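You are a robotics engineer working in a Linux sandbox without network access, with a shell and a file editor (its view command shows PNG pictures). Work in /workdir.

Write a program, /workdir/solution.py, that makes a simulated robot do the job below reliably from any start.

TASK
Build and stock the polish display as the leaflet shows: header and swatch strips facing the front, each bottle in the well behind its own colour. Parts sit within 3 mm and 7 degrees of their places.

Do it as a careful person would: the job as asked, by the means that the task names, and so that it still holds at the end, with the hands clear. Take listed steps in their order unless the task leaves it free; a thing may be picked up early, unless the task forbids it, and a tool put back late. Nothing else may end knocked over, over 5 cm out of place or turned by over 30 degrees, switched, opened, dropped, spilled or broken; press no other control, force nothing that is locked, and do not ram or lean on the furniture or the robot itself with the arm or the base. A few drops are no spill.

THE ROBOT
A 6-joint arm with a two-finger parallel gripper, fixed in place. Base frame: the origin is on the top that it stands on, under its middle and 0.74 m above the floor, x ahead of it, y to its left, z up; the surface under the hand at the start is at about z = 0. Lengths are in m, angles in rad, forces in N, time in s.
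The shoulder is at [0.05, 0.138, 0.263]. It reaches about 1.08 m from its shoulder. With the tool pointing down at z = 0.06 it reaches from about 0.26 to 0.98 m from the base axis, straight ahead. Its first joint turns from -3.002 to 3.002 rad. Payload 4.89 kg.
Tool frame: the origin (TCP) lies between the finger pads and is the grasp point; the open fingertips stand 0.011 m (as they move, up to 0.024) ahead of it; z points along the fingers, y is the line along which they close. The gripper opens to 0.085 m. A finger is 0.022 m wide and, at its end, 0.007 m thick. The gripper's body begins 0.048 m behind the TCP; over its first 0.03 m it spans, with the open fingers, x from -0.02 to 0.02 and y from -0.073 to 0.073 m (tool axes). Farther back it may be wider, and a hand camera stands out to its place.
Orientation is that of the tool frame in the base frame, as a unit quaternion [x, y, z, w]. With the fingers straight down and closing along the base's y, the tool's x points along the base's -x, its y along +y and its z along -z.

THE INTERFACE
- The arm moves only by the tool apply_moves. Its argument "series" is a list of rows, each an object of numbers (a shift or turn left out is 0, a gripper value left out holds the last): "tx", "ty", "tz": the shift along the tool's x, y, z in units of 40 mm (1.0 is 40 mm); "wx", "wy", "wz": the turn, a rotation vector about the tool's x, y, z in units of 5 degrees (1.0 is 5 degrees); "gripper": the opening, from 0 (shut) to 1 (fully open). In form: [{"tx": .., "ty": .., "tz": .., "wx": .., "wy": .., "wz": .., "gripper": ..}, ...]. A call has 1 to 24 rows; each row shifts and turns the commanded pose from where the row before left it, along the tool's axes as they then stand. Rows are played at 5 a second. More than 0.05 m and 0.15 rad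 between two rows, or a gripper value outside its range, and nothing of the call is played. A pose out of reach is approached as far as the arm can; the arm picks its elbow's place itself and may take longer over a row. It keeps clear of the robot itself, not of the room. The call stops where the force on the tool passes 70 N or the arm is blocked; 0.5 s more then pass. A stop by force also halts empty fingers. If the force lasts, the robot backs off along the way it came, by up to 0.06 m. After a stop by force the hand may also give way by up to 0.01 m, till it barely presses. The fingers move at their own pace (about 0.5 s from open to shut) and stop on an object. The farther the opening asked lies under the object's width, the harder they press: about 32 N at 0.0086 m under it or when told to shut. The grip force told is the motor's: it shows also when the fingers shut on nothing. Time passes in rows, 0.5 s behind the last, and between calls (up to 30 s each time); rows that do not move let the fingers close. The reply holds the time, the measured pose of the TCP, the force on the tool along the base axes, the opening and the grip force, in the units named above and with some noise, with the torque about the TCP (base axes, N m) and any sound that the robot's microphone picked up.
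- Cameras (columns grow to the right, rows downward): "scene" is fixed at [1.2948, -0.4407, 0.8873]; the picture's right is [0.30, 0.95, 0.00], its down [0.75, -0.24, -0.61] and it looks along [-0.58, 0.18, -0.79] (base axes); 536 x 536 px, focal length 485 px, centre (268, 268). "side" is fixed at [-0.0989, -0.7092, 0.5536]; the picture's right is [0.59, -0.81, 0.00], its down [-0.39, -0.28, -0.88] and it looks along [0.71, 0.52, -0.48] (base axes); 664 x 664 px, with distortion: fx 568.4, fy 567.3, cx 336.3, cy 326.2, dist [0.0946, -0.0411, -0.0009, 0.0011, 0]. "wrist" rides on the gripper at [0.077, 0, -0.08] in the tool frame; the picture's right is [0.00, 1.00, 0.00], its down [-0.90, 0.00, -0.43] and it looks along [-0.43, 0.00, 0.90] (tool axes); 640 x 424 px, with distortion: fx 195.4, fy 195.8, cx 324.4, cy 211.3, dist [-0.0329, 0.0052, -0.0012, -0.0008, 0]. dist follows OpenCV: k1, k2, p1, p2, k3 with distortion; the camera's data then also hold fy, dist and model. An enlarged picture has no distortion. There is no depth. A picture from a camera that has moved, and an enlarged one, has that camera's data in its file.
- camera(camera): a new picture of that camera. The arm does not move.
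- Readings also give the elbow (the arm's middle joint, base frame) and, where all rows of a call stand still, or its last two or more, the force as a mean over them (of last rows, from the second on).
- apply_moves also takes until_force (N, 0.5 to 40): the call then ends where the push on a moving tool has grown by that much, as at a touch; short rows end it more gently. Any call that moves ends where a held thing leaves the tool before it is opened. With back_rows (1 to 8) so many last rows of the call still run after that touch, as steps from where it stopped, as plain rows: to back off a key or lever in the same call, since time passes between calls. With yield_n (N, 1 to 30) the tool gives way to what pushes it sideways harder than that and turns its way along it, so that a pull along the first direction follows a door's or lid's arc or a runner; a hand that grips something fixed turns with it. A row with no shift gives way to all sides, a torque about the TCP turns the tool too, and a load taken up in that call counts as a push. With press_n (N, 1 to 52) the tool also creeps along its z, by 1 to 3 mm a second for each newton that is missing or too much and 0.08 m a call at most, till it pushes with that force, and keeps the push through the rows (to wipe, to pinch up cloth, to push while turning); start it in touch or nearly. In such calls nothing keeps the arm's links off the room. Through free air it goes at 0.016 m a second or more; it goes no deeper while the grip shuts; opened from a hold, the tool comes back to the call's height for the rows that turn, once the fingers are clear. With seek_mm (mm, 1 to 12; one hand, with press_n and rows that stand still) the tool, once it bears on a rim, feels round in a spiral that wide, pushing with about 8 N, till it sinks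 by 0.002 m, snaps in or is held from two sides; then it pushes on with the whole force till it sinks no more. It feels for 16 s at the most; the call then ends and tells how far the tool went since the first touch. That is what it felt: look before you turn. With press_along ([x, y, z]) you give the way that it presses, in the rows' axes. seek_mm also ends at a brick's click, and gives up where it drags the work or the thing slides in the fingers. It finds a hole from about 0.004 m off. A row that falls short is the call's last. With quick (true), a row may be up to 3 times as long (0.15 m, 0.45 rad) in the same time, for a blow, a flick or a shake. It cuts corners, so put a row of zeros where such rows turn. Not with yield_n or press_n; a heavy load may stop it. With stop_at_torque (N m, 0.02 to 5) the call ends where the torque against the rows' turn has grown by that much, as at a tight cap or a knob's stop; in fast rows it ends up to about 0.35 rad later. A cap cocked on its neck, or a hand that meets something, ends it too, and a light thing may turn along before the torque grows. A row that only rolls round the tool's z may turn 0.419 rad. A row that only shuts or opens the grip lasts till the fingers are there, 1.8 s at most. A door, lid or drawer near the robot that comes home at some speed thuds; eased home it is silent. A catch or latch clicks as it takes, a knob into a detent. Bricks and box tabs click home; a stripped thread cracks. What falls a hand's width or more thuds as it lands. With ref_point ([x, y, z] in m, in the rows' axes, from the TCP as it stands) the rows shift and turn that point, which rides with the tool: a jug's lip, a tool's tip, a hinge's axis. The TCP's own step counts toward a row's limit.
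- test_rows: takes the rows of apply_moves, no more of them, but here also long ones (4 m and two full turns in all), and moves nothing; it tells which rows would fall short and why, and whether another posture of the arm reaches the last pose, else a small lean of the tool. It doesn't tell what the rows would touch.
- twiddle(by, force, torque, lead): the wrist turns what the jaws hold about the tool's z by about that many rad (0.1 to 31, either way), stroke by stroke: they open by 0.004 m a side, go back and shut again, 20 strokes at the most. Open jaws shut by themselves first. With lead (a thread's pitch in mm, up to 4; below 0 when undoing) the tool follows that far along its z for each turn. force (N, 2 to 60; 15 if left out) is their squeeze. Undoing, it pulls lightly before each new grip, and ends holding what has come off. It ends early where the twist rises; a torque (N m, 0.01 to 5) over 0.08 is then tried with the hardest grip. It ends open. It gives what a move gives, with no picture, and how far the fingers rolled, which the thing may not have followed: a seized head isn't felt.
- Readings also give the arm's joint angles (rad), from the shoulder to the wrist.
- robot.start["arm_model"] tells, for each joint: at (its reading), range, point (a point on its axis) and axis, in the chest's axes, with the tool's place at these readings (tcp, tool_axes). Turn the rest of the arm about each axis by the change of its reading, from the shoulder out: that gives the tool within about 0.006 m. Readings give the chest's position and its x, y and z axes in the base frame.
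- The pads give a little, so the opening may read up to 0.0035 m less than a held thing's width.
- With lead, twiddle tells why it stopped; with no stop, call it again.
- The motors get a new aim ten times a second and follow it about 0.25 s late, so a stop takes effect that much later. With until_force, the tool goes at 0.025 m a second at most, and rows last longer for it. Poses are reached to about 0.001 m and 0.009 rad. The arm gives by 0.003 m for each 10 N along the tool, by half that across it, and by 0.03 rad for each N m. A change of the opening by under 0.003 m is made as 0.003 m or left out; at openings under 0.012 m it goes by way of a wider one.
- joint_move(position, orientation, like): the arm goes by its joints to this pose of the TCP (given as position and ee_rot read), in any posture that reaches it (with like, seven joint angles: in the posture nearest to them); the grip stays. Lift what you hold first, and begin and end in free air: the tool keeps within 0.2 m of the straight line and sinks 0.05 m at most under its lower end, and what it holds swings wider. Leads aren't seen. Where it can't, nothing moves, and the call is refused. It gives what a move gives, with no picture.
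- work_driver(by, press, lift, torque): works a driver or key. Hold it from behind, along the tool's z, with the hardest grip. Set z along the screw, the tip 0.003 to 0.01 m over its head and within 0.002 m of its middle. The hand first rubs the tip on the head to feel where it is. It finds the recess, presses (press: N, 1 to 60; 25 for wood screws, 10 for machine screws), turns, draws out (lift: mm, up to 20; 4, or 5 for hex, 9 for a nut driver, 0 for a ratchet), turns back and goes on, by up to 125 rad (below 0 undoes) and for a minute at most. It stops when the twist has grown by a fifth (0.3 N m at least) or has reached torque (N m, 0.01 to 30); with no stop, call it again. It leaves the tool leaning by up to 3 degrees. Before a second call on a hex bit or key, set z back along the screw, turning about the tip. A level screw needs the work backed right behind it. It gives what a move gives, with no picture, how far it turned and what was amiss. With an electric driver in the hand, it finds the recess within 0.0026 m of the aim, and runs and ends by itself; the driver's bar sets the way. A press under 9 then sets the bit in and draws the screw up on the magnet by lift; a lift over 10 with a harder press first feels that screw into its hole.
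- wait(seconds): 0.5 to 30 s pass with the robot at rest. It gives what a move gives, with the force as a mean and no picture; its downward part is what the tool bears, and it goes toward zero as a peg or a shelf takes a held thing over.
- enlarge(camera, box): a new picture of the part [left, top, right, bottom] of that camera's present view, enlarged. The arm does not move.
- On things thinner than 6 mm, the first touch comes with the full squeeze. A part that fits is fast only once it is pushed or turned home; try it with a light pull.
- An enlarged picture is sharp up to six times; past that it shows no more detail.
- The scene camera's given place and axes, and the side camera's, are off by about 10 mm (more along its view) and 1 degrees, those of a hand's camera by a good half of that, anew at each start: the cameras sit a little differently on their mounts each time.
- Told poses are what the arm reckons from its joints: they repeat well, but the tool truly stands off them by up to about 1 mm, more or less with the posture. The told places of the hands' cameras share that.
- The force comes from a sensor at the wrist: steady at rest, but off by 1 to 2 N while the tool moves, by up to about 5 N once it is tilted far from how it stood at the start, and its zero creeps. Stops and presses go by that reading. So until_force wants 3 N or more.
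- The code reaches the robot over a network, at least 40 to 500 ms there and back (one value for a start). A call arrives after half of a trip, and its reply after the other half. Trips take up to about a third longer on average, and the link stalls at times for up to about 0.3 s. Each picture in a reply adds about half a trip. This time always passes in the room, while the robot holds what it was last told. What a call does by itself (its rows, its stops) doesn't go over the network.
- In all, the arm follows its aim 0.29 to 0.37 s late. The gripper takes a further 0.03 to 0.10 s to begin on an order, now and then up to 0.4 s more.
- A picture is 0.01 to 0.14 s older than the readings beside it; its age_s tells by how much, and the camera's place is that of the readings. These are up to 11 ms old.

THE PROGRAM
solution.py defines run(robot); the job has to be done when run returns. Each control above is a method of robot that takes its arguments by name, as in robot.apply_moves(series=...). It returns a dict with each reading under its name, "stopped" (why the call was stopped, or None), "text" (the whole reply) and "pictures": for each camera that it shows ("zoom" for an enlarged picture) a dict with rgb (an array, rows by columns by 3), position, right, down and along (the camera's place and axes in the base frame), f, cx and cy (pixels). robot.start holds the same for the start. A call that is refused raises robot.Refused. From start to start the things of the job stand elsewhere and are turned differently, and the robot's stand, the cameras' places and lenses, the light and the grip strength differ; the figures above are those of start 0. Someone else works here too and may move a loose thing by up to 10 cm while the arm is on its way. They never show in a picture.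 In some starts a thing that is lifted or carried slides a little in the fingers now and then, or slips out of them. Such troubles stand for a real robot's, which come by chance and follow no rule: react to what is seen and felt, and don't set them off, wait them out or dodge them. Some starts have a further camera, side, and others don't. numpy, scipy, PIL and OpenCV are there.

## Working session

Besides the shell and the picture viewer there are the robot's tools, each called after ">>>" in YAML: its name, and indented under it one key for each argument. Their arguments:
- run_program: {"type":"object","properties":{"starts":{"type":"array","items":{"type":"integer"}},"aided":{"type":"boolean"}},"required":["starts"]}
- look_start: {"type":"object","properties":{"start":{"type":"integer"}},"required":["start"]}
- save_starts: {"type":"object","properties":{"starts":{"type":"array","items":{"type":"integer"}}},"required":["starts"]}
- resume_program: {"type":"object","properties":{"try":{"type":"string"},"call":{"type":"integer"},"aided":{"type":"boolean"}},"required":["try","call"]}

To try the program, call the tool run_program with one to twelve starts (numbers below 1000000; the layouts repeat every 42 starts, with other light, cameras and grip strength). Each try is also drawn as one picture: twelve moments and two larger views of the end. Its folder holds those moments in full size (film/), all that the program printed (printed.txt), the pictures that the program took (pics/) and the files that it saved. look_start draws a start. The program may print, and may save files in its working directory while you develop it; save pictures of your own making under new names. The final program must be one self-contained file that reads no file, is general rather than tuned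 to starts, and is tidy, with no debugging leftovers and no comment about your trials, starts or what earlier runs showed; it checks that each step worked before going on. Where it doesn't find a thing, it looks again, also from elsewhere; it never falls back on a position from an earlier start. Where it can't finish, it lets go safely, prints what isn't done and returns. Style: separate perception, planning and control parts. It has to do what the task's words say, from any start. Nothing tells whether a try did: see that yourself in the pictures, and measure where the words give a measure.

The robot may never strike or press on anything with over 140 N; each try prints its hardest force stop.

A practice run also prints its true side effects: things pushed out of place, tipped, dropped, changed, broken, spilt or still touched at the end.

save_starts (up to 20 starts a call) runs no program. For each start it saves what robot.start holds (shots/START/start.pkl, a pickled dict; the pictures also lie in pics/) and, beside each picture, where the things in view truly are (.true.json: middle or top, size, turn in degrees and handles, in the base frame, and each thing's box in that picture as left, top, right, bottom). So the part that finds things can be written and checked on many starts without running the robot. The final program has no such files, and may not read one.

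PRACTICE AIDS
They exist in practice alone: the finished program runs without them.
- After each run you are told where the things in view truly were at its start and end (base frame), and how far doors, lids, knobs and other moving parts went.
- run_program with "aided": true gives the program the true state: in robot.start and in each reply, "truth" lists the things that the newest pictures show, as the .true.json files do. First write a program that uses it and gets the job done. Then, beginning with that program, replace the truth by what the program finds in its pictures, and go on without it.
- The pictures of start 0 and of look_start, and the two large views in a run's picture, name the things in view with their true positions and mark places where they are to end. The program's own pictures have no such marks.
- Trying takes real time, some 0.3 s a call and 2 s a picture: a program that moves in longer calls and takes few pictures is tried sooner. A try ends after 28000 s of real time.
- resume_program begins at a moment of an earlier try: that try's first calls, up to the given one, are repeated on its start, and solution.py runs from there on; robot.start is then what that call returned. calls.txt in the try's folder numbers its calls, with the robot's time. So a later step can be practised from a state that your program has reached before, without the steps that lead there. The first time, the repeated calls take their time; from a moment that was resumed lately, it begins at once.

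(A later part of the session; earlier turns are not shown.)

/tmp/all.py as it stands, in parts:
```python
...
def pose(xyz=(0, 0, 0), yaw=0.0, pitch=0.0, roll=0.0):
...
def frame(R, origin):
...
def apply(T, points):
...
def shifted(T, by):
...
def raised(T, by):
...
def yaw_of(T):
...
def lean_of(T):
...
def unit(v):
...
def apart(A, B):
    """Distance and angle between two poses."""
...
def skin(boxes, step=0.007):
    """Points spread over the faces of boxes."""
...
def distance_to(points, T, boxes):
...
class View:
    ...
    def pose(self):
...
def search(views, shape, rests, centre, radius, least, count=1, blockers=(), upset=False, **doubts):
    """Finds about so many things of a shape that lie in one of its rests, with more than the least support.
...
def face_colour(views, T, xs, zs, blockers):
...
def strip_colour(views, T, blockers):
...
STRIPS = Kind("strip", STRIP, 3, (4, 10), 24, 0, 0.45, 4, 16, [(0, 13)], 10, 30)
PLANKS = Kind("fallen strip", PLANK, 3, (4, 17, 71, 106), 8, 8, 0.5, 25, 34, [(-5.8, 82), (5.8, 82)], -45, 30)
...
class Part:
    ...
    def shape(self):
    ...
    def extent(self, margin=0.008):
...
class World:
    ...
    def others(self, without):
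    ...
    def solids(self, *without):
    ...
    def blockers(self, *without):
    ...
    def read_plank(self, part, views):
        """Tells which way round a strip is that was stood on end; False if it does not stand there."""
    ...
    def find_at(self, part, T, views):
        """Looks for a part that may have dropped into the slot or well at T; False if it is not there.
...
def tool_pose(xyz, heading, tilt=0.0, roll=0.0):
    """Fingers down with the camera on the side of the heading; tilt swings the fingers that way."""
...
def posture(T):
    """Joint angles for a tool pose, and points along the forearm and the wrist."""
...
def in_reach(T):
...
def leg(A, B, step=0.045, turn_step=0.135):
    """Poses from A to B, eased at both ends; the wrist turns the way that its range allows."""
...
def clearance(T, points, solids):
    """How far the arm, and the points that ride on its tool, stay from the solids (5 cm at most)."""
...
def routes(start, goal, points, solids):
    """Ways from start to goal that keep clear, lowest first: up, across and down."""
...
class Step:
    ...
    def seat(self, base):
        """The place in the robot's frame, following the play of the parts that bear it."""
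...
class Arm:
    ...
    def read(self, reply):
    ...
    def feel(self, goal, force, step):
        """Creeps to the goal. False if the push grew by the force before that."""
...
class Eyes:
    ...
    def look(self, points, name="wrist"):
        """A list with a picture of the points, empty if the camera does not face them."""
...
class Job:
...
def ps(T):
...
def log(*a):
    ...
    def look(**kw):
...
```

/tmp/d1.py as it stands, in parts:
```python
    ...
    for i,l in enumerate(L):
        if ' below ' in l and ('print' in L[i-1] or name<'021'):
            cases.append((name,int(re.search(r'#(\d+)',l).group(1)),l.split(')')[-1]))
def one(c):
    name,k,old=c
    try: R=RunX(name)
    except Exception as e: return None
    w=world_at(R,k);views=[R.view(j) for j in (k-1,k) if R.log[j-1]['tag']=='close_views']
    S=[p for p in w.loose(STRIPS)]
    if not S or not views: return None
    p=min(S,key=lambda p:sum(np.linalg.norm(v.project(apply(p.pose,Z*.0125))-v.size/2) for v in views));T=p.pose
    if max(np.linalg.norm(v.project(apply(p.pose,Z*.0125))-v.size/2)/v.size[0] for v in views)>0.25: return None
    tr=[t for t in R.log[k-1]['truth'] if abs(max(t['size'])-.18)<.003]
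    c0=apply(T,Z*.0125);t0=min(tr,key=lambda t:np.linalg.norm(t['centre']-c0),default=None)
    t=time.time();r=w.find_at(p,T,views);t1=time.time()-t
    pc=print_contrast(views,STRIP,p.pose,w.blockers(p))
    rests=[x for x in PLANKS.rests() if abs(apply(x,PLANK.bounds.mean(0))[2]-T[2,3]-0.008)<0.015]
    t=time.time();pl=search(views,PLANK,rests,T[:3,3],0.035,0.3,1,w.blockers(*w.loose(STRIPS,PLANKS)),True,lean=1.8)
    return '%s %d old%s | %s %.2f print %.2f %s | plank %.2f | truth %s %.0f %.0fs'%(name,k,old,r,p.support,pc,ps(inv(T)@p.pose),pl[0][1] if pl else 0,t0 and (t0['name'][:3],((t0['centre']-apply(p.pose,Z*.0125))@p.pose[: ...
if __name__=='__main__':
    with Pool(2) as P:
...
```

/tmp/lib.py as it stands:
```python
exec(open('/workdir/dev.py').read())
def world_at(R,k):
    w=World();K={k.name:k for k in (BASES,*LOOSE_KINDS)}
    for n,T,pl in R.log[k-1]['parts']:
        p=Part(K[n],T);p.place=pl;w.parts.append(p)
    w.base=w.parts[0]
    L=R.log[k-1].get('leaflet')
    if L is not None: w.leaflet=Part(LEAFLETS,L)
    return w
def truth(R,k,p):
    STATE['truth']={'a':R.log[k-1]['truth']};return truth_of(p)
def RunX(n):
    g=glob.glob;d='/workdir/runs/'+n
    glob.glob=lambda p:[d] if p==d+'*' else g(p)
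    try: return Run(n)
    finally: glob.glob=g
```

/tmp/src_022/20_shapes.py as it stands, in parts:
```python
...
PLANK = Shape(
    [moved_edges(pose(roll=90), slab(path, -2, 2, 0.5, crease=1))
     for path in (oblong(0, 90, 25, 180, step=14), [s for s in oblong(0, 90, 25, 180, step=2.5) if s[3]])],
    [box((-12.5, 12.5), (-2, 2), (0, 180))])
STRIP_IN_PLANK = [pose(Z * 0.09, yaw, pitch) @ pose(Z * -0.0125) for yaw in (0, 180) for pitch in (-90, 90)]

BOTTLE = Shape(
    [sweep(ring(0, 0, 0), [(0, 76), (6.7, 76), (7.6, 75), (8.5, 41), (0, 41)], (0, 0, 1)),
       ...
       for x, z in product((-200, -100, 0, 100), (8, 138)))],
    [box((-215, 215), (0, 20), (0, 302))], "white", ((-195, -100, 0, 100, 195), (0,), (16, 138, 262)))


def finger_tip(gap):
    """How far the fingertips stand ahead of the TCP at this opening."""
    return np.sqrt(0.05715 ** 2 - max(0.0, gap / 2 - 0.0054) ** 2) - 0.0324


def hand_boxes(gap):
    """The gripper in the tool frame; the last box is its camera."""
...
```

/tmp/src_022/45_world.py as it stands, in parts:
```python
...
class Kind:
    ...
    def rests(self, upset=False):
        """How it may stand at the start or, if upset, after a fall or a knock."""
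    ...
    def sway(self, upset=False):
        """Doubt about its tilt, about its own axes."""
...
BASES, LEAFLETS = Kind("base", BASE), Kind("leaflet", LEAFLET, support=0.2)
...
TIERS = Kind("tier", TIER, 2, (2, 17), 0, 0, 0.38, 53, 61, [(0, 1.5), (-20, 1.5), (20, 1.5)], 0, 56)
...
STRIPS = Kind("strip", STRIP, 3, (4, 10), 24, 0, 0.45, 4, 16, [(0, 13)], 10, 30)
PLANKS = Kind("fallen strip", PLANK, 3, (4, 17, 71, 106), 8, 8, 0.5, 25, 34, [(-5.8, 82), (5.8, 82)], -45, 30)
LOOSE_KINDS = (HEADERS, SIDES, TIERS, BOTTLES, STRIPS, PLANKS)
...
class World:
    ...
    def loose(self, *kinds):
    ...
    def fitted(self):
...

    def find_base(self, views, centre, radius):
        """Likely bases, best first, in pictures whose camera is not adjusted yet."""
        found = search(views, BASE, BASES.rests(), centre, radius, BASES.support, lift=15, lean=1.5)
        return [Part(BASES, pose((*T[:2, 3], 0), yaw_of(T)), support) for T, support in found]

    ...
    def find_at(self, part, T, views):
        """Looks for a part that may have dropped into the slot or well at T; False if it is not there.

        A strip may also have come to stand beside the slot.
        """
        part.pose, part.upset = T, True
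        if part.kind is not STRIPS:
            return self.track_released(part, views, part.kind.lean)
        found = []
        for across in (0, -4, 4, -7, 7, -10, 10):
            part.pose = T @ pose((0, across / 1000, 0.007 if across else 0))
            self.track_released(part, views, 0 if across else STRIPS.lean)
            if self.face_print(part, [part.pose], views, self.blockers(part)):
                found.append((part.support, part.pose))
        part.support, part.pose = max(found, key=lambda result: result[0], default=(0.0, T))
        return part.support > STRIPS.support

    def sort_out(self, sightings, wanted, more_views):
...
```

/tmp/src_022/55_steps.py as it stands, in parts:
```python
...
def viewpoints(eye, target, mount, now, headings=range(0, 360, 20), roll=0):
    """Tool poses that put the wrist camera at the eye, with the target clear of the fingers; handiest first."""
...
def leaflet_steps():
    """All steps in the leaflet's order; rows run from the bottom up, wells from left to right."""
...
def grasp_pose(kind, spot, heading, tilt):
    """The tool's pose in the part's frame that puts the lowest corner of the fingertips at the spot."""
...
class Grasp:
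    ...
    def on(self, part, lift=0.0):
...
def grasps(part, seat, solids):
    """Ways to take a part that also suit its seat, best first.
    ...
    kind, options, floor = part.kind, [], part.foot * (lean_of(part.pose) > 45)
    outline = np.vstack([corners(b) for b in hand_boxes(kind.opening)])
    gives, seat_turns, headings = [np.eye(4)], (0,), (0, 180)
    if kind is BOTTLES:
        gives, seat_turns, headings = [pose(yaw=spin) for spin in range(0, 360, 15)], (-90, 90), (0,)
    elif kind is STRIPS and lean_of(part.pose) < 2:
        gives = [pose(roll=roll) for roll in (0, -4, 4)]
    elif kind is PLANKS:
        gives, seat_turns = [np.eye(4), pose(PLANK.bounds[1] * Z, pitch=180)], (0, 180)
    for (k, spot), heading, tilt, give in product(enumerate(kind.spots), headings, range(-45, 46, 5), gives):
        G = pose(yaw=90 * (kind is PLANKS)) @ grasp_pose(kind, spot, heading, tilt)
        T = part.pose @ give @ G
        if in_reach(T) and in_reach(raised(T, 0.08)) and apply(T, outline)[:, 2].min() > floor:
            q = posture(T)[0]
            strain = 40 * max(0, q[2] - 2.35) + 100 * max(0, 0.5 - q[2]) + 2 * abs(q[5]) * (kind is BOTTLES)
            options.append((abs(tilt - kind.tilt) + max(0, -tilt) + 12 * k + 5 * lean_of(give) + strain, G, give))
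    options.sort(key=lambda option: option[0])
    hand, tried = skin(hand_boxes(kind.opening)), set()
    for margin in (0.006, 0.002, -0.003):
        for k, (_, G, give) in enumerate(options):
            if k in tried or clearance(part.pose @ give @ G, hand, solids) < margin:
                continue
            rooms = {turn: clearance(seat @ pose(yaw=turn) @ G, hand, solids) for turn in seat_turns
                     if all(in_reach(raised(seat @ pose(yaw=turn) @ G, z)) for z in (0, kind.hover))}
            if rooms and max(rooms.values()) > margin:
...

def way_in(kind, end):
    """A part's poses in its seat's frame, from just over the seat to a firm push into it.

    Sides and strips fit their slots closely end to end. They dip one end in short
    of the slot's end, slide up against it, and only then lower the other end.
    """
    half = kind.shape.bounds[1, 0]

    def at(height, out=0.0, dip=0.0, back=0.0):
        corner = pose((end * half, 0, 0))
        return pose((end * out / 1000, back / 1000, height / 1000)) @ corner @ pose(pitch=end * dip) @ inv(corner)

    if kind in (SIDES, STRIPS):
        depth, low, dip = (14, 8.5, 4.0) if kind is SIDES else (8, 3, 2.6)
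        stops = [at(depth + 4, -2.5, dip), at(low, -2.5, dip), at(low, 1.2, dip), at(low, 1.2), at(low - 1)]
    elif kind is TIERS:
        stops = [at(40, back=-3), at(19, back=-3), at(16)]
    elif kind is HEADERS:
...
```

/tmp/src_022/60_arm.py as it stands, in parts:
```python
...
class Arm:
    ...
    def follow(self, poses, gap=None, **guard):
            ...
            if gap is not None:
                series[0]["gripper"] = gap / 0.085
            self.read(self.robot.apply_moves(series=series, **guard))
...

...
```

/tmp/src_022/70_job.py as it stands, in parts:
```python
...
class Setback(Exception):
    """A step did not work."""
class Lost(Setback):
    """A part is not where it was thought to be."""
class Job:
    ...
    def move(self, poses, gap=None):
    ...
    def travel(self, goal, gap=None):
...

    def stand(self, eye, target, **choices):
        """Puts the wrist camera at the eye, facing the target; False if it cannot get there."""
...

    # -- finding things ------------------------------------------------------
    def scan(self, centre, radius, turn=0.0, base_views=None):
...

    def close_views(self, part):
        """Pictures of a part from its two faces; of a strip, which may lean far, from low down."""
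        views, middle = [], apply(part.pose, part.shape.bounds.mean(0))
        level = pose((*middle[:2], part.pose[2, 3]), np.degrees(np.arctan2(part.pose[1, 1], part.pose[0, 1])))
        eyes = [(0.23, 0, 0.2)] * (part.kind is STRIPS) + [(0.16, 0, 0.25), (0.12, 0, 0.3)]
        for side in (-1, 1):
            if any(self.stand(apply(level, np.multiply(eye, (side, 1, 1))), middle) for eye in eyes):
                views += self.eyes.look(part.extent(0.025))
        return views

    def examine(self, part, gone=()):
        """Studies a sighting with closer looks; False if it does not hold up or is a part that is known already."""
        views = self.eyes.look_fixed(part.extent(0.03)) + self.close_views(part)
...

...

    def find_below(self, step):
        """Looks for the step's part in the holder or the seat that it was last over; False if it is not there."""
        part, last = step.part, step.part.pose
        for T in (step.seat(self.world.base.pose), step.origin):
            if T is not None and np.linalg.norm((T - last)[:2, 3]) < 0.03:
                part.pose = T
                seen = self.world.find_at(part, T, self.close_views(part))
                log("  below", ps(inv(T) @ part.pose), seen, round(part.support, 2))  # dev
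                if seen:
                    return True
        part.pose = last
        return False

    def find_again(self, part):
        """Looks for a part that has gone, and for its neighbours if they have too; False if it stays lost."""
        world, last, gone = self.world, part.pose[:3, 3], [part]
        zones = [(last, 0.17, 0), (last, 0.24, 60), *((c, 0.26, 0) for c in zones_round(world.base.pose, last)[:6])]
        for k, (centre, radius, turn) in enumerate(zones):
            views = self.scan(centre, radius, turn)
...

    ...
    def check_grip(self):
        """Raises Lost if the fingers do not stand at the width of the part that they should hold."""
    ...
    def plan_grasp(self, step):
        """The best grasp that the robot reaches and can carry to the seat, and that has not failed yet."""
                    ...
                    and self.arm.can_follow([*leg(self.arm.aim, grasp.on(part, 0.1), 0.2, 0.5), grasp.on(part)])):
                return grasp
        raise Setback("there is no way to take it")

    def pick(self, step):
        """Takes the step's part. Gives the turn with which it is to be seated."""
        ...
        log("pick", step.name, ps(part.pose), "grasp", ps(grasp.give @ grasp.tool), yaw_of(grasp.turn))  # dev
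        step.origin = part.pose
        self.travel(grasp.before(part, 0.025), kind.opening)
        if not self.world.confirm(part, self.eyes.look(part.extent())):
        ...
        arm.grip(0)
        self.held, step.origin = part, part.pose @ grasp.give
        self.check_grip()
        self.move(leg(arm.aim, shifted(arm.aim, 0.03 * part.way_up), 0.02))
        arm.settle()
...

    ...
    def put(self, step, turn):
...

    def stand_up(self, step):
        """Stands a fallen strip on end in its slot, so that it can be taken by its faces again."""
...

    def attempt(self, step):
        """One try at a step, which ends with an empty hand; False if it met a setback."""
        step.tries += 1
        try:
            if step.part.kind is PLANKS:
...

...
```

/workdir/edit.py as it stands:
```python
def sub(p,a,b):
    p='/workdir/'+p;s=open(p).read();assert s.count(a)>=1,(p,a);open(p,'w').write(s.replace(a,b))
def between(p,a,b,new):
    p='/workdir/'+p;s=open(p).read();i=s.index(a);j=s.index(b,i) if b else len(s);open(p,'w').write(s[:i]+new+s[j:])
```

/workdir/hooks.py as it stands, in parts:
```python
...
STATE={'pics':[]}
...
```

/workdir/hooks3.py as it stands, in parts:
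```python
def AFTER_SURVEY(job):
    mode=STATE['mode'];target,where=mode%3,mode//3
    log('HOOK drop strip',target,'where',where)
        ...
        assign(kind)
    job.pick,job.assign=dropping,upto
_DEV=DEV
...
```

```bash
cd /workdir && python - <<'E'
s=open('/tmp/d1.py').read()
a=s.index("    p=min(S,key");b=s.index("    tr=[t for t")
s=s[:a]+"""    def off(p):
        m=apply(p.pose,Z*.0125);return sum(np.linalg.norm(np.cross(unit(m-v.pose[:3,3]),R.log[j-1]['tool'][:3,1]*0+unit((R.log[j-1]['tool']@pose(pitch=-7))[:3,2]))) for v,j in zip(views,(k-1,k)))
    p=min(S,key=lambda p:np.linalg.norm((p.pose[:3,3]-np.mean([v.pose[:3,3] for v in views],0))[:2]));T=p.pose
    if len(views)==2 and np.linalg.norm((p.pose[:3,3]-np.mean([v.pose[:3,3] for v in views],0))[:2])>0.06: return None
"""+s[b:]
s=s.replace("or name<'021'","and name>'021'")
open('/tmp/d1.py','w').write(s)
E
OMP_NUM_THREADS=1 timeout 570 python -u /tmp/d1.py 2>&1 | cut -c1-170 | sed 's/_start/_/; s/ | [-0-9. ]* \([-0-9.]*\))/ r\1)/'
```

```text
022_1 85 old True 0.49 | True 0.49 print 0.62 (5.8 3.1 18.4 r-3.81) | plank 0.48 | truth ('cre', [-7.0, -18.0, -12.0], 0) 3 1s
022_1 88 old False 0.0 | False 0.00 print 0.54 (-0.0 0.0 0.0 r-0.00) | plank 0.43 | truth ('cre', [-7.0, -18.0, -12.0], 0) 3 1s
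022_12 94 old True 0.6 | True 0.60 print 1.11 (0.4 10.8 7.5 r-0.41) | plank 0.42 | truth ('sil', [-1.0, 2.0, -1.0], 0) 3 1s
022_14 82 old False 0.44 | False 0.44 print 1.53 (2.2 0.4 14.9 r2.97) | plank 0.81 | truth ('cre', [-4.0, -9.0, -18.0], 90) 3 1s
022_17 81 old True 0.6 | True 0.55 print 0.96 (0.5 0.2 8.4 r-4.58) | plank 0.54 | truth ('cre', [-1.0, 30.0, -21.0], 90) 3 1s
022_17 84 old True 0.55 | False 0.00 print 0.34 (0.0 -0.0 0.0 r0.00) | plank 0.52 | truth ('cre', [-0.0, 26.0, -22.0], 90) 4 1s
022_17 87 old True 0.53 | True 0.51 print 0.75 (-0.3 -2.6 2.0 r-6.56) | plank 0.37 | truth ('cre', [-1.0, 30.0, -20.0], 90) 3 1s
022_17 90 old True 0.53 | False 0.44 print 0.81 (0.1 -2.0 2.2 r-6.51) | plank 0.39 | truth ('cre', [-1.0, 30.0, -20.0], 90) 3 1s
022_17 93 old True 0.53 | False 0.00 print 0.38 (0.0 0.0 -0.0 r-0.00) | plank 0.41 | truth ('cre', [-0.0, 27.0, -21.0], 90) 3 1s
022_17 96 old True 0.54 | False 0.45 print 0.91 (0.6 -1.8 2.5 r-6.01) | plank 0.43 | truth ('cre', [-0.0, 30.0, -20.0], 90) 4 1s
022_17 122 old True 0.6 | False 0.00 print 0.35 (0.0 -0.0 0.0 r0.00) | plank 0.43 | truth ('cre', [0.0, 27.0, -21.0], 90) 3 1s
022_17 125 old True 0.59 | False 0.00 print 0.59 (0.0 -0.0 0.0 r0.00) | plank 0.46 | truth ('cre', [-0.0, 25.0, -22.0], 90) 3 1s
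022_17 128 old True 0.58 | False 0.00 print 0.36 (0.0 -0.0 0.0 r-0.00) | plank 0.42 | truth ('cre', [-2.0, 25.0, -22.0], 90) 3 1s
022_17 131 old True 0.56 | False 0.00 print 0.55 (0.0 0.0 0.0 r0.00) | plank 0.43 | truth ('cre', [-0.0, 25.0, -22.0], 90) 3 1s
022_17 134 old True 0.56 | False 0.00 print 0.37 (0.0 0.0 0.0 r-0.00) | plank 0.41 | truth ('cre', [-1.0, 28.0, -24.0], 90) 3 1s
022_17 137 old True 0.57 | True 0.57 print 0.89 (-0.3 -0.2 -0.2 r-7.33) | plank 0.42 | truth ('cre', [-1.0, 29.0, -20.0], 90) 3 1s
022_17 140 old True 0.58 | True 0.58 print 0.82 (0.1 -2.0 -0.2 r-0.90) | plank 0.41 | truth ('cre', [-2.0, 29.0, -19.0], 90) 3 1s
022_20 101 old True 0.53 | True 0.53 print 1.25 (3.0 0.7 5.5 r-16.54) | plank 0.84 | truth ('cre', [-4.0, 8.0, -6.0], 90) 3 1s
022_20 103 old True 0.52 | True 0.52 print 1.28 (2.8 4.9 5.7 r2.11) | plank 0.84 | truth ('cre', [-3.0, 6.0, -9.0], 90) 3 1s
022_20 106 old True 0.54 | True 0.54 print 1.12 (-0.2 0.4 6.4 r-14.72) | plank 0.88 | truth ('cre', [-0.0, 9.0, -7.0], 90) 3 1s
022_20 108 old True 0.56 | True 0.56 print 1.08 (-0.3 1.5 5.8 r-17.22) | plank 0.89 | truth ('cre', [-0.0, 8.0, -6.0], 90) 3 1s
022_20 110 old True 0.56 | True 0.56 print 1.09 (-1.9 1.5 5.7 r-17.32) | plank 0.83 | truth ('cre', [1.0, 8.0, -6.0], 90) 3 1s
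022_20 116 old False 0.41 | False 0.41 print 0.81 (5.4 -8.4 31.0 r1.62) | plank 0.60 | truth ('sil', [-5.0, 2.0, -36.0], 90) 3 1s
022_20 139 old True 0.51 | True 0.51 print 0.85 (-2.1 1.8 7.7 r-5.66) | plank 0.42 | truth ('cre', [3.0, -42.0, -64.0], 90) 3 1s
022_20 142 old False 0.0 | False 0.00 print 0.06 (-0.0 0.0 0.0 r-0.00) | plank 0.48 | truth ('cre', [1.0, -45.0, -52.0], 90) 3 1s
022_20 144 old False 0.0 | False 0.38 print 0.79 (-2.6 -2.4 22.2 r-1.22) | plank 0.46 | truth ('cre', [8.0, -36.0, -87.0], 90) 3 1s
022_33 91 old True 0.49 | True 0.49 print 1.13 (-0.6 1.3 0.5 r-25.97) | plank 0.45 | truth ('sil', [-0.0, -2.0, -1.0], 31) 3 1s
022_33 94 old True 0.5 | True 0.50 print 0.71 (7.5 9.8 21.3 r-2.90) | plank 0.41 | truth ('sil', [-8.0, -11.0, -23.0], 31) 3 1s
022_33 97 old True 0.47 | True 0.47 print 0.34 (-0.1 -0.6 -1.7 r0.16) | plank 0.42 | truth ('sil', [-7.0, -10.0, -21.0], 31) 3 1s
022_33 100 old False 0.28 | False 0.00 print 0.28 (-0.0 0.0 0.0 r0.00) | plank 0.41 | truth ('sil', [-7.0, -10.0, -21.0], 31) 3 1s
022_33 121 old True 0.6 | True 0.60 print 0.92 (2.3 0.4 2.9 r9.02) | plank 0.42 | truth ('sil', [53.0, 207.0, 20.0], 0) 3 1s
022_33 127 old True 0.47 | False 0.00 print 0.31 (0.0 -0.0 -0.0 r0.00) | plank 0.34 | truth ('sil', [53.0, 208.0, 20.0], 0) 3 1s
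022_33 130 old False 0.33 | False 0.00 print 0.01 (0.0 0.0 -0.0 r0.00) | plank 0.00 | truth ('sil', [49.0, 199.0, -12.0], 0) 3 0s
022_36 125 old False 0.39 | False 0.39 print 1.08 (6.4 5.7 11.5 r2.06) | plank 0.39 | truth ('cre', [-17.0, 99.0, -7.0], 0) 3 1s
022_36 137 old False 0.0 | False 0.00 print 0.04 (0.0 0.0 0.0 r-0.00) | plank 0.37 | truth ('cre', [-10.0, 103.0, -44.0], 0) 3 1s
022_36 160 old False 0.0 | False 0.00 print 0.00 (-0.0 0.0 0.0 r0.00) | plank 0.37 | truth ('sil', [-1.0, -57.0, -35.0], 0) 3 1s
022_36 162 old True 0.57 | True 0.57 print 1.00 (0.3 0.6 0.2 r1.73) | plank 0.00 | truth ('sil', [-105.0, 60.0, -1.0], 0) 3 0s
```

```bash
cd /workdir && python - <<'E'
s=open('/tmp/d1.py').read()
s=s.replace("and name>'021'","or name<'021'")
a=s.index("    rests=[x");b=s.index("if __name__")
s=s[:a]+"""    if p.support<0.4: return None
    B=w.blockers(p);f=strip_colour(views,p.pose,B)
    backs=np.array([face_colour(views,p.pose@pose(yaw=180),range(-80,81,10),zs,B) for zs in ((13,15),(20,22))])
    return '%s %d %s %.2f print %.2f back %s %s truth %s'%(name,k,r,p.support,pc,backs[0]-f,backs[1]-f,t0 and (t0['name'][:3],((t0['centre']-apply(p.pose,Z*.0125))@p.pose[:3,:3]*1000).round().astype(int).tolist(),t0['tilt']))
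"""+s[b:]
open('/tmp/d3.py','w').write(s)
E
OMP_NUM_THREADS=1 timeout 570 python -u /tmp/d3.py 2>&1 | cut -c1-170 | sed 's/_start/_/'
```

```text
020_13 80 True 0.64 print 0.93 back [-0.27 -0.27 -0.11] [-0.2  -0.22 -0.13] truth ('cre', [14, 93, 13], 0)
020_25 73 True 0.55 print 1.03 back [0.13 0.14 0.17] [0.22 0.22 0.23] truth ('cre', [0, 1, 1], 0)
020_4 77 True 0.63 print 1.17 back [-0.54 -0.58 -0.6 ] [-0.46 -0.49 -0.52] truth ('sil', [0, 0, 1], 0)
020_4 81 True 0.68 print 1.16 back [-0.47 -0.51 -0.53] [-0.37 -0.4  -0.43] truth ('sil', [-1, 0, 1], 2)
020_4 85 False 0.44 print 1.05 back [0.03 0.03 0.02] [0.04 0.04 0.03] truth ('sil', [0, 6, -6], 90)
022_1 85 True 0.49 print 0.62 back [0.52 0.47 0.33] [0.55 0.5  0.37] truth ('cre', [-7, -18, -12], 0)
022_12 94 True 0.60 print 1.11 back [-0.38 -0.42 -0.48] [0.19 0.18 0.17] truth ('sil', [-1, 2, -1], 0)
022_14 82 False 0.44 print 1.53 back [1.11 1.15 1.06] [0.86 0.95 0.89] truth ('cre', [-4, -9, -18], 90)
022_17 81 True 0.55 print 0.96 back [-0.66 -0.61 -0.47] [-0.86 -0.81 -0.68] truth ('cre', [-1, 30, -21], 90)
022_17 87 True 0.51 print 0.75 back [-0.57 -0.52 -0.38] [-0.75 -0.7  -0.57] truth ('cre', [-1, 30, -20], 90)
022_17 90 False 0.44 print 0.81 back [-0.61 -0.56 -0.43] [-0.79 -0.74 -0.62] truth ('cre', [-1, 30, -20], 90)
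022_17 96 False 0.45 print 0.91 back [-0.59 -0.54 -0.41] [-0.78 -0.73 -0.61] truth ('cre', [0, 30, -20], 90)
022_17 137 True 0.57 print 0.89 back [-0.34 -0.29 -0.14] [-0.33 -0.28 -0.14] truth ('cre', [-1, 29, -20], 90)
022_17 140 True 0.58 print 0.82 back [-0.3  -0.25 -0.1 ] [-0.3  -0.25 -0.1 ] truth ('cre', [-2, 29, -19], 90)
022_20 101 True 0.53 print 1.25 back [nan nan nan] [nan nan nan] truth ('cre', [-4, 8, -6], 90)
022_20 103 True 0.52 print 1.28 back [nan nan nan] [-0.01  0.03  0.13] truth ('cre', [-3, 6, -9], 90)
022_20 106 True 0.54 print 1.12 back [nan nan nan] [nan nan nan] truth ('cre', [0, 9, -7], 90)
022_20 108 True 0.56 print 1.08 back [nan nan nan] [nan nan nan] truth ('cre', [0, 8, -6], 90)
022_20 110 True 0.56 print 1.09 back [nan nan nan] [nan nan nan] truth ('cre', [1, 8, -6], 90)
022_20 116 False 0.41 print 0.81 back [0.25 0.43 1.07] [0.22 0.39 1.04] truth ('sil', [-5, 2, -36], 90)
022_20 139 True 0.51 print 0.85 back [-1.01 -0.98 -0.94] [-0.42 -0.39 -0.35] truth ('cre', [3, -42, -64], 90)
022_33 91 True 0.49 print 1.13 back [-1.29 -1.32 -1.36] [-1.09 -1.13 -1.17] truth ('sil', [0, -2, -1], 31)
022_33 94 True 0.50 print 0.71 back [-1.08 -1.11 -0.69] [-0.88 -0.91 -0.53] truth ('sil', [-8, -11, -23], 31)
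022_33 97 True 0.47 print 0.34 back [-0.72 -0.54  0.1 ] [-0.57 -0.4   0.23] truth ('sil', [-7, -10, -21], 31)
022_33 121 True 0.60 print 0.92 back [nan nan nan] [0.64 0.84 1.51] truth ('sil', [53, 207, 20], 0)
022_36 162 True 0.57 print 1.00 back [-0.07 -0.07  0.03] [-0.08 -0.08  0.02] truth ('sil', [-105, 60, -1], 0)
```

```bash
cd /workdir && python - <<'E'
exec(open('edit.py').read())
J='src/70_job.py'
between(J,'    def close_views','    def examine','''    def close_views(self, part):
        """Pictures of a part from its two faces; of a strip, which may lean far, from low down and end on too."""
        views, middle, tall = [], apply(part.pose, part.shape.bounds.mean(0)), part.top - part.foot > 0.15
        facing = np.degrees(np.arctan2(part.pose[1, 1], part.pose[0, 1]))
        level = (*middle[:2], part.pose[2, 3] + 0.1 * tall)
        eyes = [(0.23, 0, 0.2)] * (part.kind is STRIPS) + [(0.16, 0, 0.25), (0.12, 0, 0.3)]
        for turns in ((180,), (90, 270) * (tall or part.kind is STRIPS), (0,)):
            if any(self.stand(apply(pose(level, facing + turn), eye), middle) for eye in eyes for turn in turns):
                views += self.eyes.look(part.extent(0.025))
        return views

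''')
between(J,'    def find_below','    def find_again','''    def find_below(self, step):
        """Looks for the step's part in the holder or the seat that it was last over; False if it is not there."""
        part, last = step.part, step.part.pose
        if step.origin is None:
            return False
        if part.kind is STRIPS and lean_of(last) > 60:
            part.kind = PLANKS
        for T in (step.seat(self.world.base.pose), step.origin):
            if np.linalg.norm((T - last)[:2, 3]) < 0.03:
                part.pose = T
                seen = self.world.find_at(part, T, self.close_views(part))
                log("  below", ps(inv(T) @ part.pose), seen, round(part.support, 2))  # dev
                if seen:
                    return True
        part.pose = last
        return False

''')
sub(J,'''        step.origin = part.pose
        self.travel(grasp.before''','''        self.travel(grasp.before''')
sub(J,'''        self.held, step.origin = part, part.pose @ grasp.give
        self.check_grip()
''','''        self.held = part
        self.check_grip()
        step.origin = part.pose @ grasp.give
''')
sub(J,'''        step.tries += 1
''','''        step.tries, step.origin = step.tries + 1, None
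''')
between(J,'    def stand_up','    def attempt','''    def draw_forward(self, part):
        """Rakes a strip that lies far back on the base or a tier to the front, where the fingers can get round it."""
        arm, shelf = self.arm, self.world.under(part)
        for start, end in rakes(part, shelf, self.world.solids(part)) if shelf else ():
            with suppress(Setback):
                self.travel(start @ pose(Z * -0.03), FULL_GAP)
                if arm.feel(start, 5, 0.005):
                    arm.feel(end, 5, 0.004)
                part.pose = shifted(part.pose, (arm.pose - start)[:3, 3] * [1, 1, 0])
                log("  raked", ps(inv(end) @ arm.pose), arm.reply["stopped"])  # dev
                self.move(leg(arm.aim, arm.aim @ pose(Z * -0.04), 0.02))
                raise Lost("it lay too far back, and was drawn forward")

    def stand_up(self, step):
        """Stands a fallen strip on end in its slot, so that it can be taken by its faces again."""
        part = step.part
        if lean_of(part.pose) > 30:
            if not self.plan_grasp(step):
                self.draw_forward(part)
            self.put(step, self.pick(step))
        step.origin = part.pose
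        if not self.world.read_plank(part, self.close_views(part)):
            raise Lost("it does not stand on end")

''')
E
grep -n "plan_grasp" -A3 src/70_job.py | head -30
```

```text
235:    def plan_grasp(self, step):
236-        """The best grasp that the robot reaches and can carry to the seat, and that has not failed yet."""
237-        part, seat = step.part, step.seat(self.world.base.pose)
238-        for grasp in islice(grasps(part, seat, self.world.solids(part)), step.failures, 60):
--
249:        arm, part, kind, grasp = self.arm, step.part, step.part.kind, self.plan_grasp(step)
250-        log("pick", step.name, ps(part.pose), "grasp", ps(grasp.give @ grasp.tool), yaw_of(grasp.turn))  # dev
251-        self.travel(grasp.before(part, 0.025), kind.opening)
252-        if not self.world.confirm(part, self.eyes.look(part.extent())):
--
377:            if not self.plan_grasp(step):
378-                self.draw_forward(part)
379-            self.put(step, self.pick(step))
380-        step.origin = part.pose
```

```bash
cd /workdir && python - <<'E'
exec(open('edit.py').read())
J='src/70_job.py'
between(J,'    def draw_forward','    def attempt','''    def draw_forward(self, part):
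        """Rakes a strip that lies far back on the base or a tier to the front; False if there is no way to."""
        arm, shelf = self.arm, self.world.under(part)
        for start, end in rakes(part, shelf, self.world.solids(part)) if shelf else ():
            if self.reach(start @ pose(Z * -0.03), FULL_GAP):
                if arm.feel(start, 5, 0.005):
                    arm.feel(end, 5, 0.004)
                log("  raked", ps(inv(end) @ arm.pose), arm.reply["stopped"])  # dev
                self.move(leg(arm.aim, arm.aim @ pose(Z * -0.04), 0.02))
                return True
        return False

    def stand_up(self, step):
        """Stands a fallen strip on end in its slot, so that it can be taken by its faces again."""
        part = step.part
        if lean_of(part.pose) > 30:
            if not self.plan_grasp(step) and self.draw_forward(part):
                raise Lost("it lay out of the fingers' reach and was drawn forward")
            self.put(step, self.pick(step))
        step.origin = part.pose
        if not self.world.read_plank(part, self.close_views(part)):
            raise Lost("it does not stand on end")

''')
between(J,'    def stand(self','    # -- finding','''    def reach(self, goal, gap=None):
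        """Travels to the goal; False if it cannot get there."""
        with suppress(Setback):
            self.travel(goal, gap)
            return True
        return False

    def stand(self, eye, target, **choices):
        """Puts the wrist camera at the eye, facing the target; False if it cannot get there."""
        return any(self.reach(T) for T in viewpoints(eye, target, self.eyes.mount, self.arm.aim, **choices))

''')
sub(J,'''and that has not failed yet."""''','''and that has not failed yet; or None."""''')
sub(J,'''                return grasp
        raise Setback("there is no way to take it")
''','''                return grasp
        return None
''')
sub(J,'''        log("pick", step.name''','''        if grasp is None:
            raise Setback("there is no way to take it")
        log("pick", step.name''')
sub('src/60_arm.py','gap / 0.085','gap / FULL_GAP')
sub('src/20_shapes.py','def finger_tip(gap):','FULL_GAP = 0.085\n\n\ndef finger_tip(gap):')
sub('src/20_shapes.py','''(16, 138, 262)))


FULL_GAP''','''(16, 138, 262)))

FULL_GAP''')
sub('src/20_shapes.py','''for pitch in (-90, 90)]
''','''for pitch in (-90, 90)]
PLANK_BED = frame(np.c_[Z, X, Y], (0, -0.002, 0.09))
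''')
W='src/45_world.py'
sub(W,'[(-5.8, 82), (5.8, 82)], -45, 30)','[(-5, 0.3), (35, 0.3)], 45, 30)')
sub(W,'''    def find_base(self, views''','''    def under(self, part):
        """The base or the tier on which a part lies, or None."""
        foot = np.r_[part.extent(0)[:, :2].mean(0), part.foot][None]
        return next((p for p in self.fitted() if p.kind in (BASES, TIERS)
                     and distance_to(foot, p.pose, p.shape.boxes)[0] < 0.003), None)

    def find_base(self, views''')
sub(W,'''        A strip may also have come to stand beside the slot.
''','''        A strip may also have come to stand beside the slot, and one that lies there must not pass for standing.
''')
sub(W,'''        return part.support > STRIPS.support
''','''        rests = [rest for rest in PLANKS.rests() if abs(rest[2, 3] - T[2, 3] - 0.008) < 0.015]
        return part.support > STRIPS.support and not search(views, PLANK, rests, T[:3, 3], 0.04, part.support + 0.05,
                                                            1, self.blockers(part), True, lean=PLANKS.sway(True))
''')
S='src/55_steps.py'
sub(S,'''        gives, seat_turns = [np.eye(4), pose(PLANK.bounds[1] * Z, pitch=180)], (0, 180)
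''','''        face = pose(yaw=180 * (part.pose[2, 1] < 0))
        gives, seat_turns = [face, face @ pose(PLANK.bounds[1] * Z, pitch=180)], (0, 180)
''')
sub(S,'''        G = pose(yaw=90 * (kind is PLANKS)) @ grasp_pose(kind, spot, heading, tilt)
''','''        G = (PLANK_BED if kind is PLANKS else np.eye(4)) @ grasp_pose(kind, spot, heading, tilt)
''')
sub(S,'''            options.append((abs(tilt - kind.tilt) + max(0, -tilt) + 12 * k + 5 * lean_of(give) + strain, G, give))
''','''            strain += 5 * lean_of(give) * (kind is STRIPS)
            options.append((abs(tilt - kind.tilt) + max(0, -tilt) + 12 * k + strain, G, give))
''')
sub(S,'''def way_in(kind, end):''','''def rakes(part, shelf, solids):
    """Strokes (from, to) of the wide open fingers that draw a strip lying on a shelf to its front edge."""
    lying, hand = apply(inv(shelf.pose), part.extent(0)), skin(hand_boxes(FULL_GAP))
    front, top = shelf.shape.bounds[0, 1], shelf.shape.bounds[1, 2]
    for tilt in (20, 30, 40, 50):
        sin, cos = np.sin(np.radians(tilt)), np.cos(np.radians(tilt))
        tips = [(lying[:, 0].mean(), rear + 0.003 * sin / cos + 0.011 * cos, top + 0.0012 + 0.011 * sin)
                for rear in (lying[:, 1].max() + 0.004, front + 0.0195)]
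        stroke = [shelf.pose @ tool_pose(xyz, 90, tilt) @ pose(Z * -finger_tip(FULL_GAP)) for xyz in tips]
        if (tips[0][1] > tips[1][1] + 0.008
                and all(in_reach(T) and clearance(raised(T, 0.002), hand, solids) > 0.002 for T in stroke)):
            yield stroke


def way_in(kind, end):''')
E
cat > /tmp/d4.py <<'E'
exec(open('/tmp/lib.py').read())
from multiprocessing import Pool
def feasible(w,p,seat):
    for g in islice(grasps(p,seat,w.solids(p)),12):
        over=raised(seat@g.turn@g.tool,p.kind.hover+0.005)
        pts=np.vstack([skin(hand_boxes(p.kind.width),0.012),apply(inv(g.tool),skin(p.shape.boxes,0.012))])
        if next(routes(g.on(p,0.035),over,pts,w.solids(p)),None):
            L=inv(PLANK_BED)@g.tool
            return '%d%s'%(round(np.degrees(np.arctan2(L[0,2],-L[2,2]))*np.sign(L[0,0])),'b' if abs(yaw_of(g.turn))>90 else 'f')
    return '--'
def one(name):
    R=RunX(name);out=[]
    for row,ys in ((0,(-70,-80,-93)),(1,(-5,-15,-29.5))):
        ks=[k+1 for k,L in enumerate(R.log) if L['tag']=='pick' and sum(p[2] is not None for p in L['parts'])==5+row]
        if not ks: continue
        w=world_at(R,ks[0]);B=w.base.pose;tool=R.log[ks[0]-1]['tool']
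        p=min(w.loose(STRIPS),key=lambda p:apart(p.pose,tool)[0]);p.kind=PLANKS
        seat=B@leaflet_steps()[4+row].place
        for y in ys:
            p.pose=B@pose((0,y/1000,(0.022,0.0712)[row]),90,0,90)@pose(-PLANK.bounds.mean(0))
            p.pose=B@pose((0,y/1000,(0.022,0.0712)[row]),90)@pose(roll=90)@pose(-PLANK.bounds.mean(0))
            f=feasible(w,p,seat);sh=w.under(p)
            out.append('%d:%s/%d'%(y,f,len(list(rakes(p,sh,w.solids(p))))))
    return name+' base %.0f %.0f %.0f  '%(*w.base.pose[:2,3]*1000,yaw_of(w.base.pose))+'  '.join(out)
if __name__=='__main__':
    names=['020_start%d'%s for s in (13,16,18,21,25,29,4,7)]+['021_start%d'%s for s in (1,10,11,12)]+['022_start33','022_start36']
    with Pool(2) as P:
        for r in P.imap(one,names): print(r)
E
OMP_NUM_THREADS=1 timeout 570 python -u /tmp/d4.py
```

```text
020_start13 base 639 -216 6  -70:--/3  -80:--/4  -93:35b/0  -5:--/0  -15:25b/0  -29:40b/0
020_start16 base 612 -247 8  -70:--/3  -80:--/4  -93:40b/0  -5:--/0  -15:20b/0  -29:40b/0
020_start18 base 584 -249 4  -70:--/3  -80:--/4  -93:35b/0  -5:--/0  -15:25b/0  -29:40b/0
020_start21 base 616 -195 5  -70:--/3  -80:--/4  -93:40b/0  -5:--/0  -15:25b/0  -29:40b/0
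020_start25 base 553 -240 -4  -70:--/3  -80:--/4  -93:35b/0  -5:--/0  -15:25b/0  -29:40b/0
020_start29 base 636 -197 -175  -70:--/0  -80:--/1  -93:35f/0  -5:--/0  -15:25f/0  -29:40f/0
020_start4 base 623 -195 -3  -70:--/3  -80:--/4  -93:40b/0  -5:--/0  -15:25b/0  -29:40b/0
020_start7 base 693 -160 8  -70:--/3  -80:--/4  -93:35b/0  -5:--/0  -15:25b/0  -29:40b/0
021_start1 base 574 -257 -1  -70:--/3  -80:--/4  -93:35b/0  -5:--/0  -15:20b/0  -29:40b/0
021_start10 base 636 -260 -5  -70:--/3  -80:--/4  -93:35b/0  -5:--/0  -15:20b/0  -29:40b/0
021_start11 base 614 -154 -2  -70:--/3  -80:--/4  -93:40b/0  -5:--/0  -15:10b/0  -29:10b/0
021_start12 base 564 -275 0  -70:--/3  -80:--/4  -93:45b/0  -5:--/0  -15:25b/0  -29:45b/0
022_start33 base 690 -270 -180  -70:--/0  -80:--/1  -93:40f/0  -5:--/0  -15:25f/0  -29:40f/0
022_start36 base 581 -252 10  -70:--/3  -80:--/4  -93:40b/0  -5:--/0  -15:25b/0  -29:40b/0
```

```bash
cd /workdir && cat > /tmp/d5.py <<'E'
exec(open('/tmp/lib.py').read())
for name in ('020_start29','020_start4'):
    R=RunX(name)
    k=[k+1 for k,L in enumerate(R.log) if L['tag']=='pick' and sum(p[2] is not None for p in L['parts'])==5][0]
    w=world_at(R,k);B=w.base.pose;hand=skin(hand_boxes(FULL_GAP));print(ps(inv(B)@w.leaflet.pose))
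    for tilt in (10,20,30,40,50):
      for h,t in ((90,tilt),(270,-tilt)):
        sin,cos=np.sin(np.radians(tilt)),np.cos(np.radians(tilt))
        T=B@tool_pose((0,-0.0535+0.003*sin/cos+0.011*cos,0.0232+0.011*sin),h,t)@pose(Z*-finger_tip(FULL_GAP))
        print(h,t,in_reach(T),np.degrees(posture(T)[0]).round(),[(p.kind.name,round(c*1000,1)) for p in w.others([]) for c in [clearance(T,hand,[(p.pose,p.shape.boxes)])] if c<0.003])
E
python /tmp/d5.py
```

```text
(12.3 -143.6 4.8 | 174.42 0.04 -30.23)
90 10 True [ -24.   38.  111.  154.   99. -120.] [('tier', -2.8)]
270 -10 True [-24.  38. 111. 154.  99.  60.] [('tier', -2.8)]
90 20 True [ -21.   39.  113.  161.  108. -117.] [('tier', 0.7)]
270 -20 True [-21.  39. 113. 161. 108.  63.] [('tier', 0.7)]
90 30 True [ -17.   42.  113.  167.  118. -115.] [('leaflet', 0.3)]
270 -30 True [-17.  42. 113. 167. 118.  65.] [('leaflet', -7.3)]
90 40 True [ -13.   45.  113.  173.  128. -113.] [('leaflet', -39.9)]
270 -40 True [-13.  45. 113. 173. 128.  67.] [('leaflet', -39.9)]
90 50 True [ -10.   50.  112.  180.  138. -113.] [('leaflet', -70.6)]
270 -50 True [-10.  50. 112. 180. 138.  67.] [('leaflet', -70.6)]
(67.4 150.1 1.6 | 7.05 0.58 -29.62)
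90 10 True [-39.  39. 103. 136.  82.  54.] [('tier', -3.8)]
270 -10 True [ -39.   39.  103.  136.   82. -126.] [('tier', -3.8)]
90 20 True [-42.  41.  99. 127.  75.  49.] [('tier', -0.0)]
270 -20 True [ -42.   41.   99.  127.   75. -131.] [('tier', -0.0)]
90 30 True [-45.  43.  94. 116.  68.  44.] []
270 -30 True [ -45.   43.   94.  116.   68. -136.] []
90 40 True [-47.  47.  89. 105.  62.  38.] []
270 -40 True [ -47.   47.   89.  105.   62. -142.] []
90 50 True [-49.  51.  83.  94.  58.  32.] []
270 -50 True [ -49.   51.   83.   94.   58. -148.] [('strip', -2.0), ('strip', 2.3)]
```

```bash
cd /workdir && python - <<'E'
exec(open('edit.py').read())
sub('src/55_steps.py','for tilt in (20, 30, 40, 50):','for tilt in (30, 25, 20, 40, 50):')
s=open('hooks3.py').read()
s=s.replace("mode=STATE['mode'];target,where=mode%3,mode//3","mode=STATE['mode'];target,where=(0,0,0,0,0,0,1,1,2)[mode],2").replace("job.pick,job.assign=dropping,upto","job.pick=dropping")
open('hooks4.py','w').write(s)
E
python build.py hooks.py hooks4.py && python -c "import solution"
```

```text
(no output)
```

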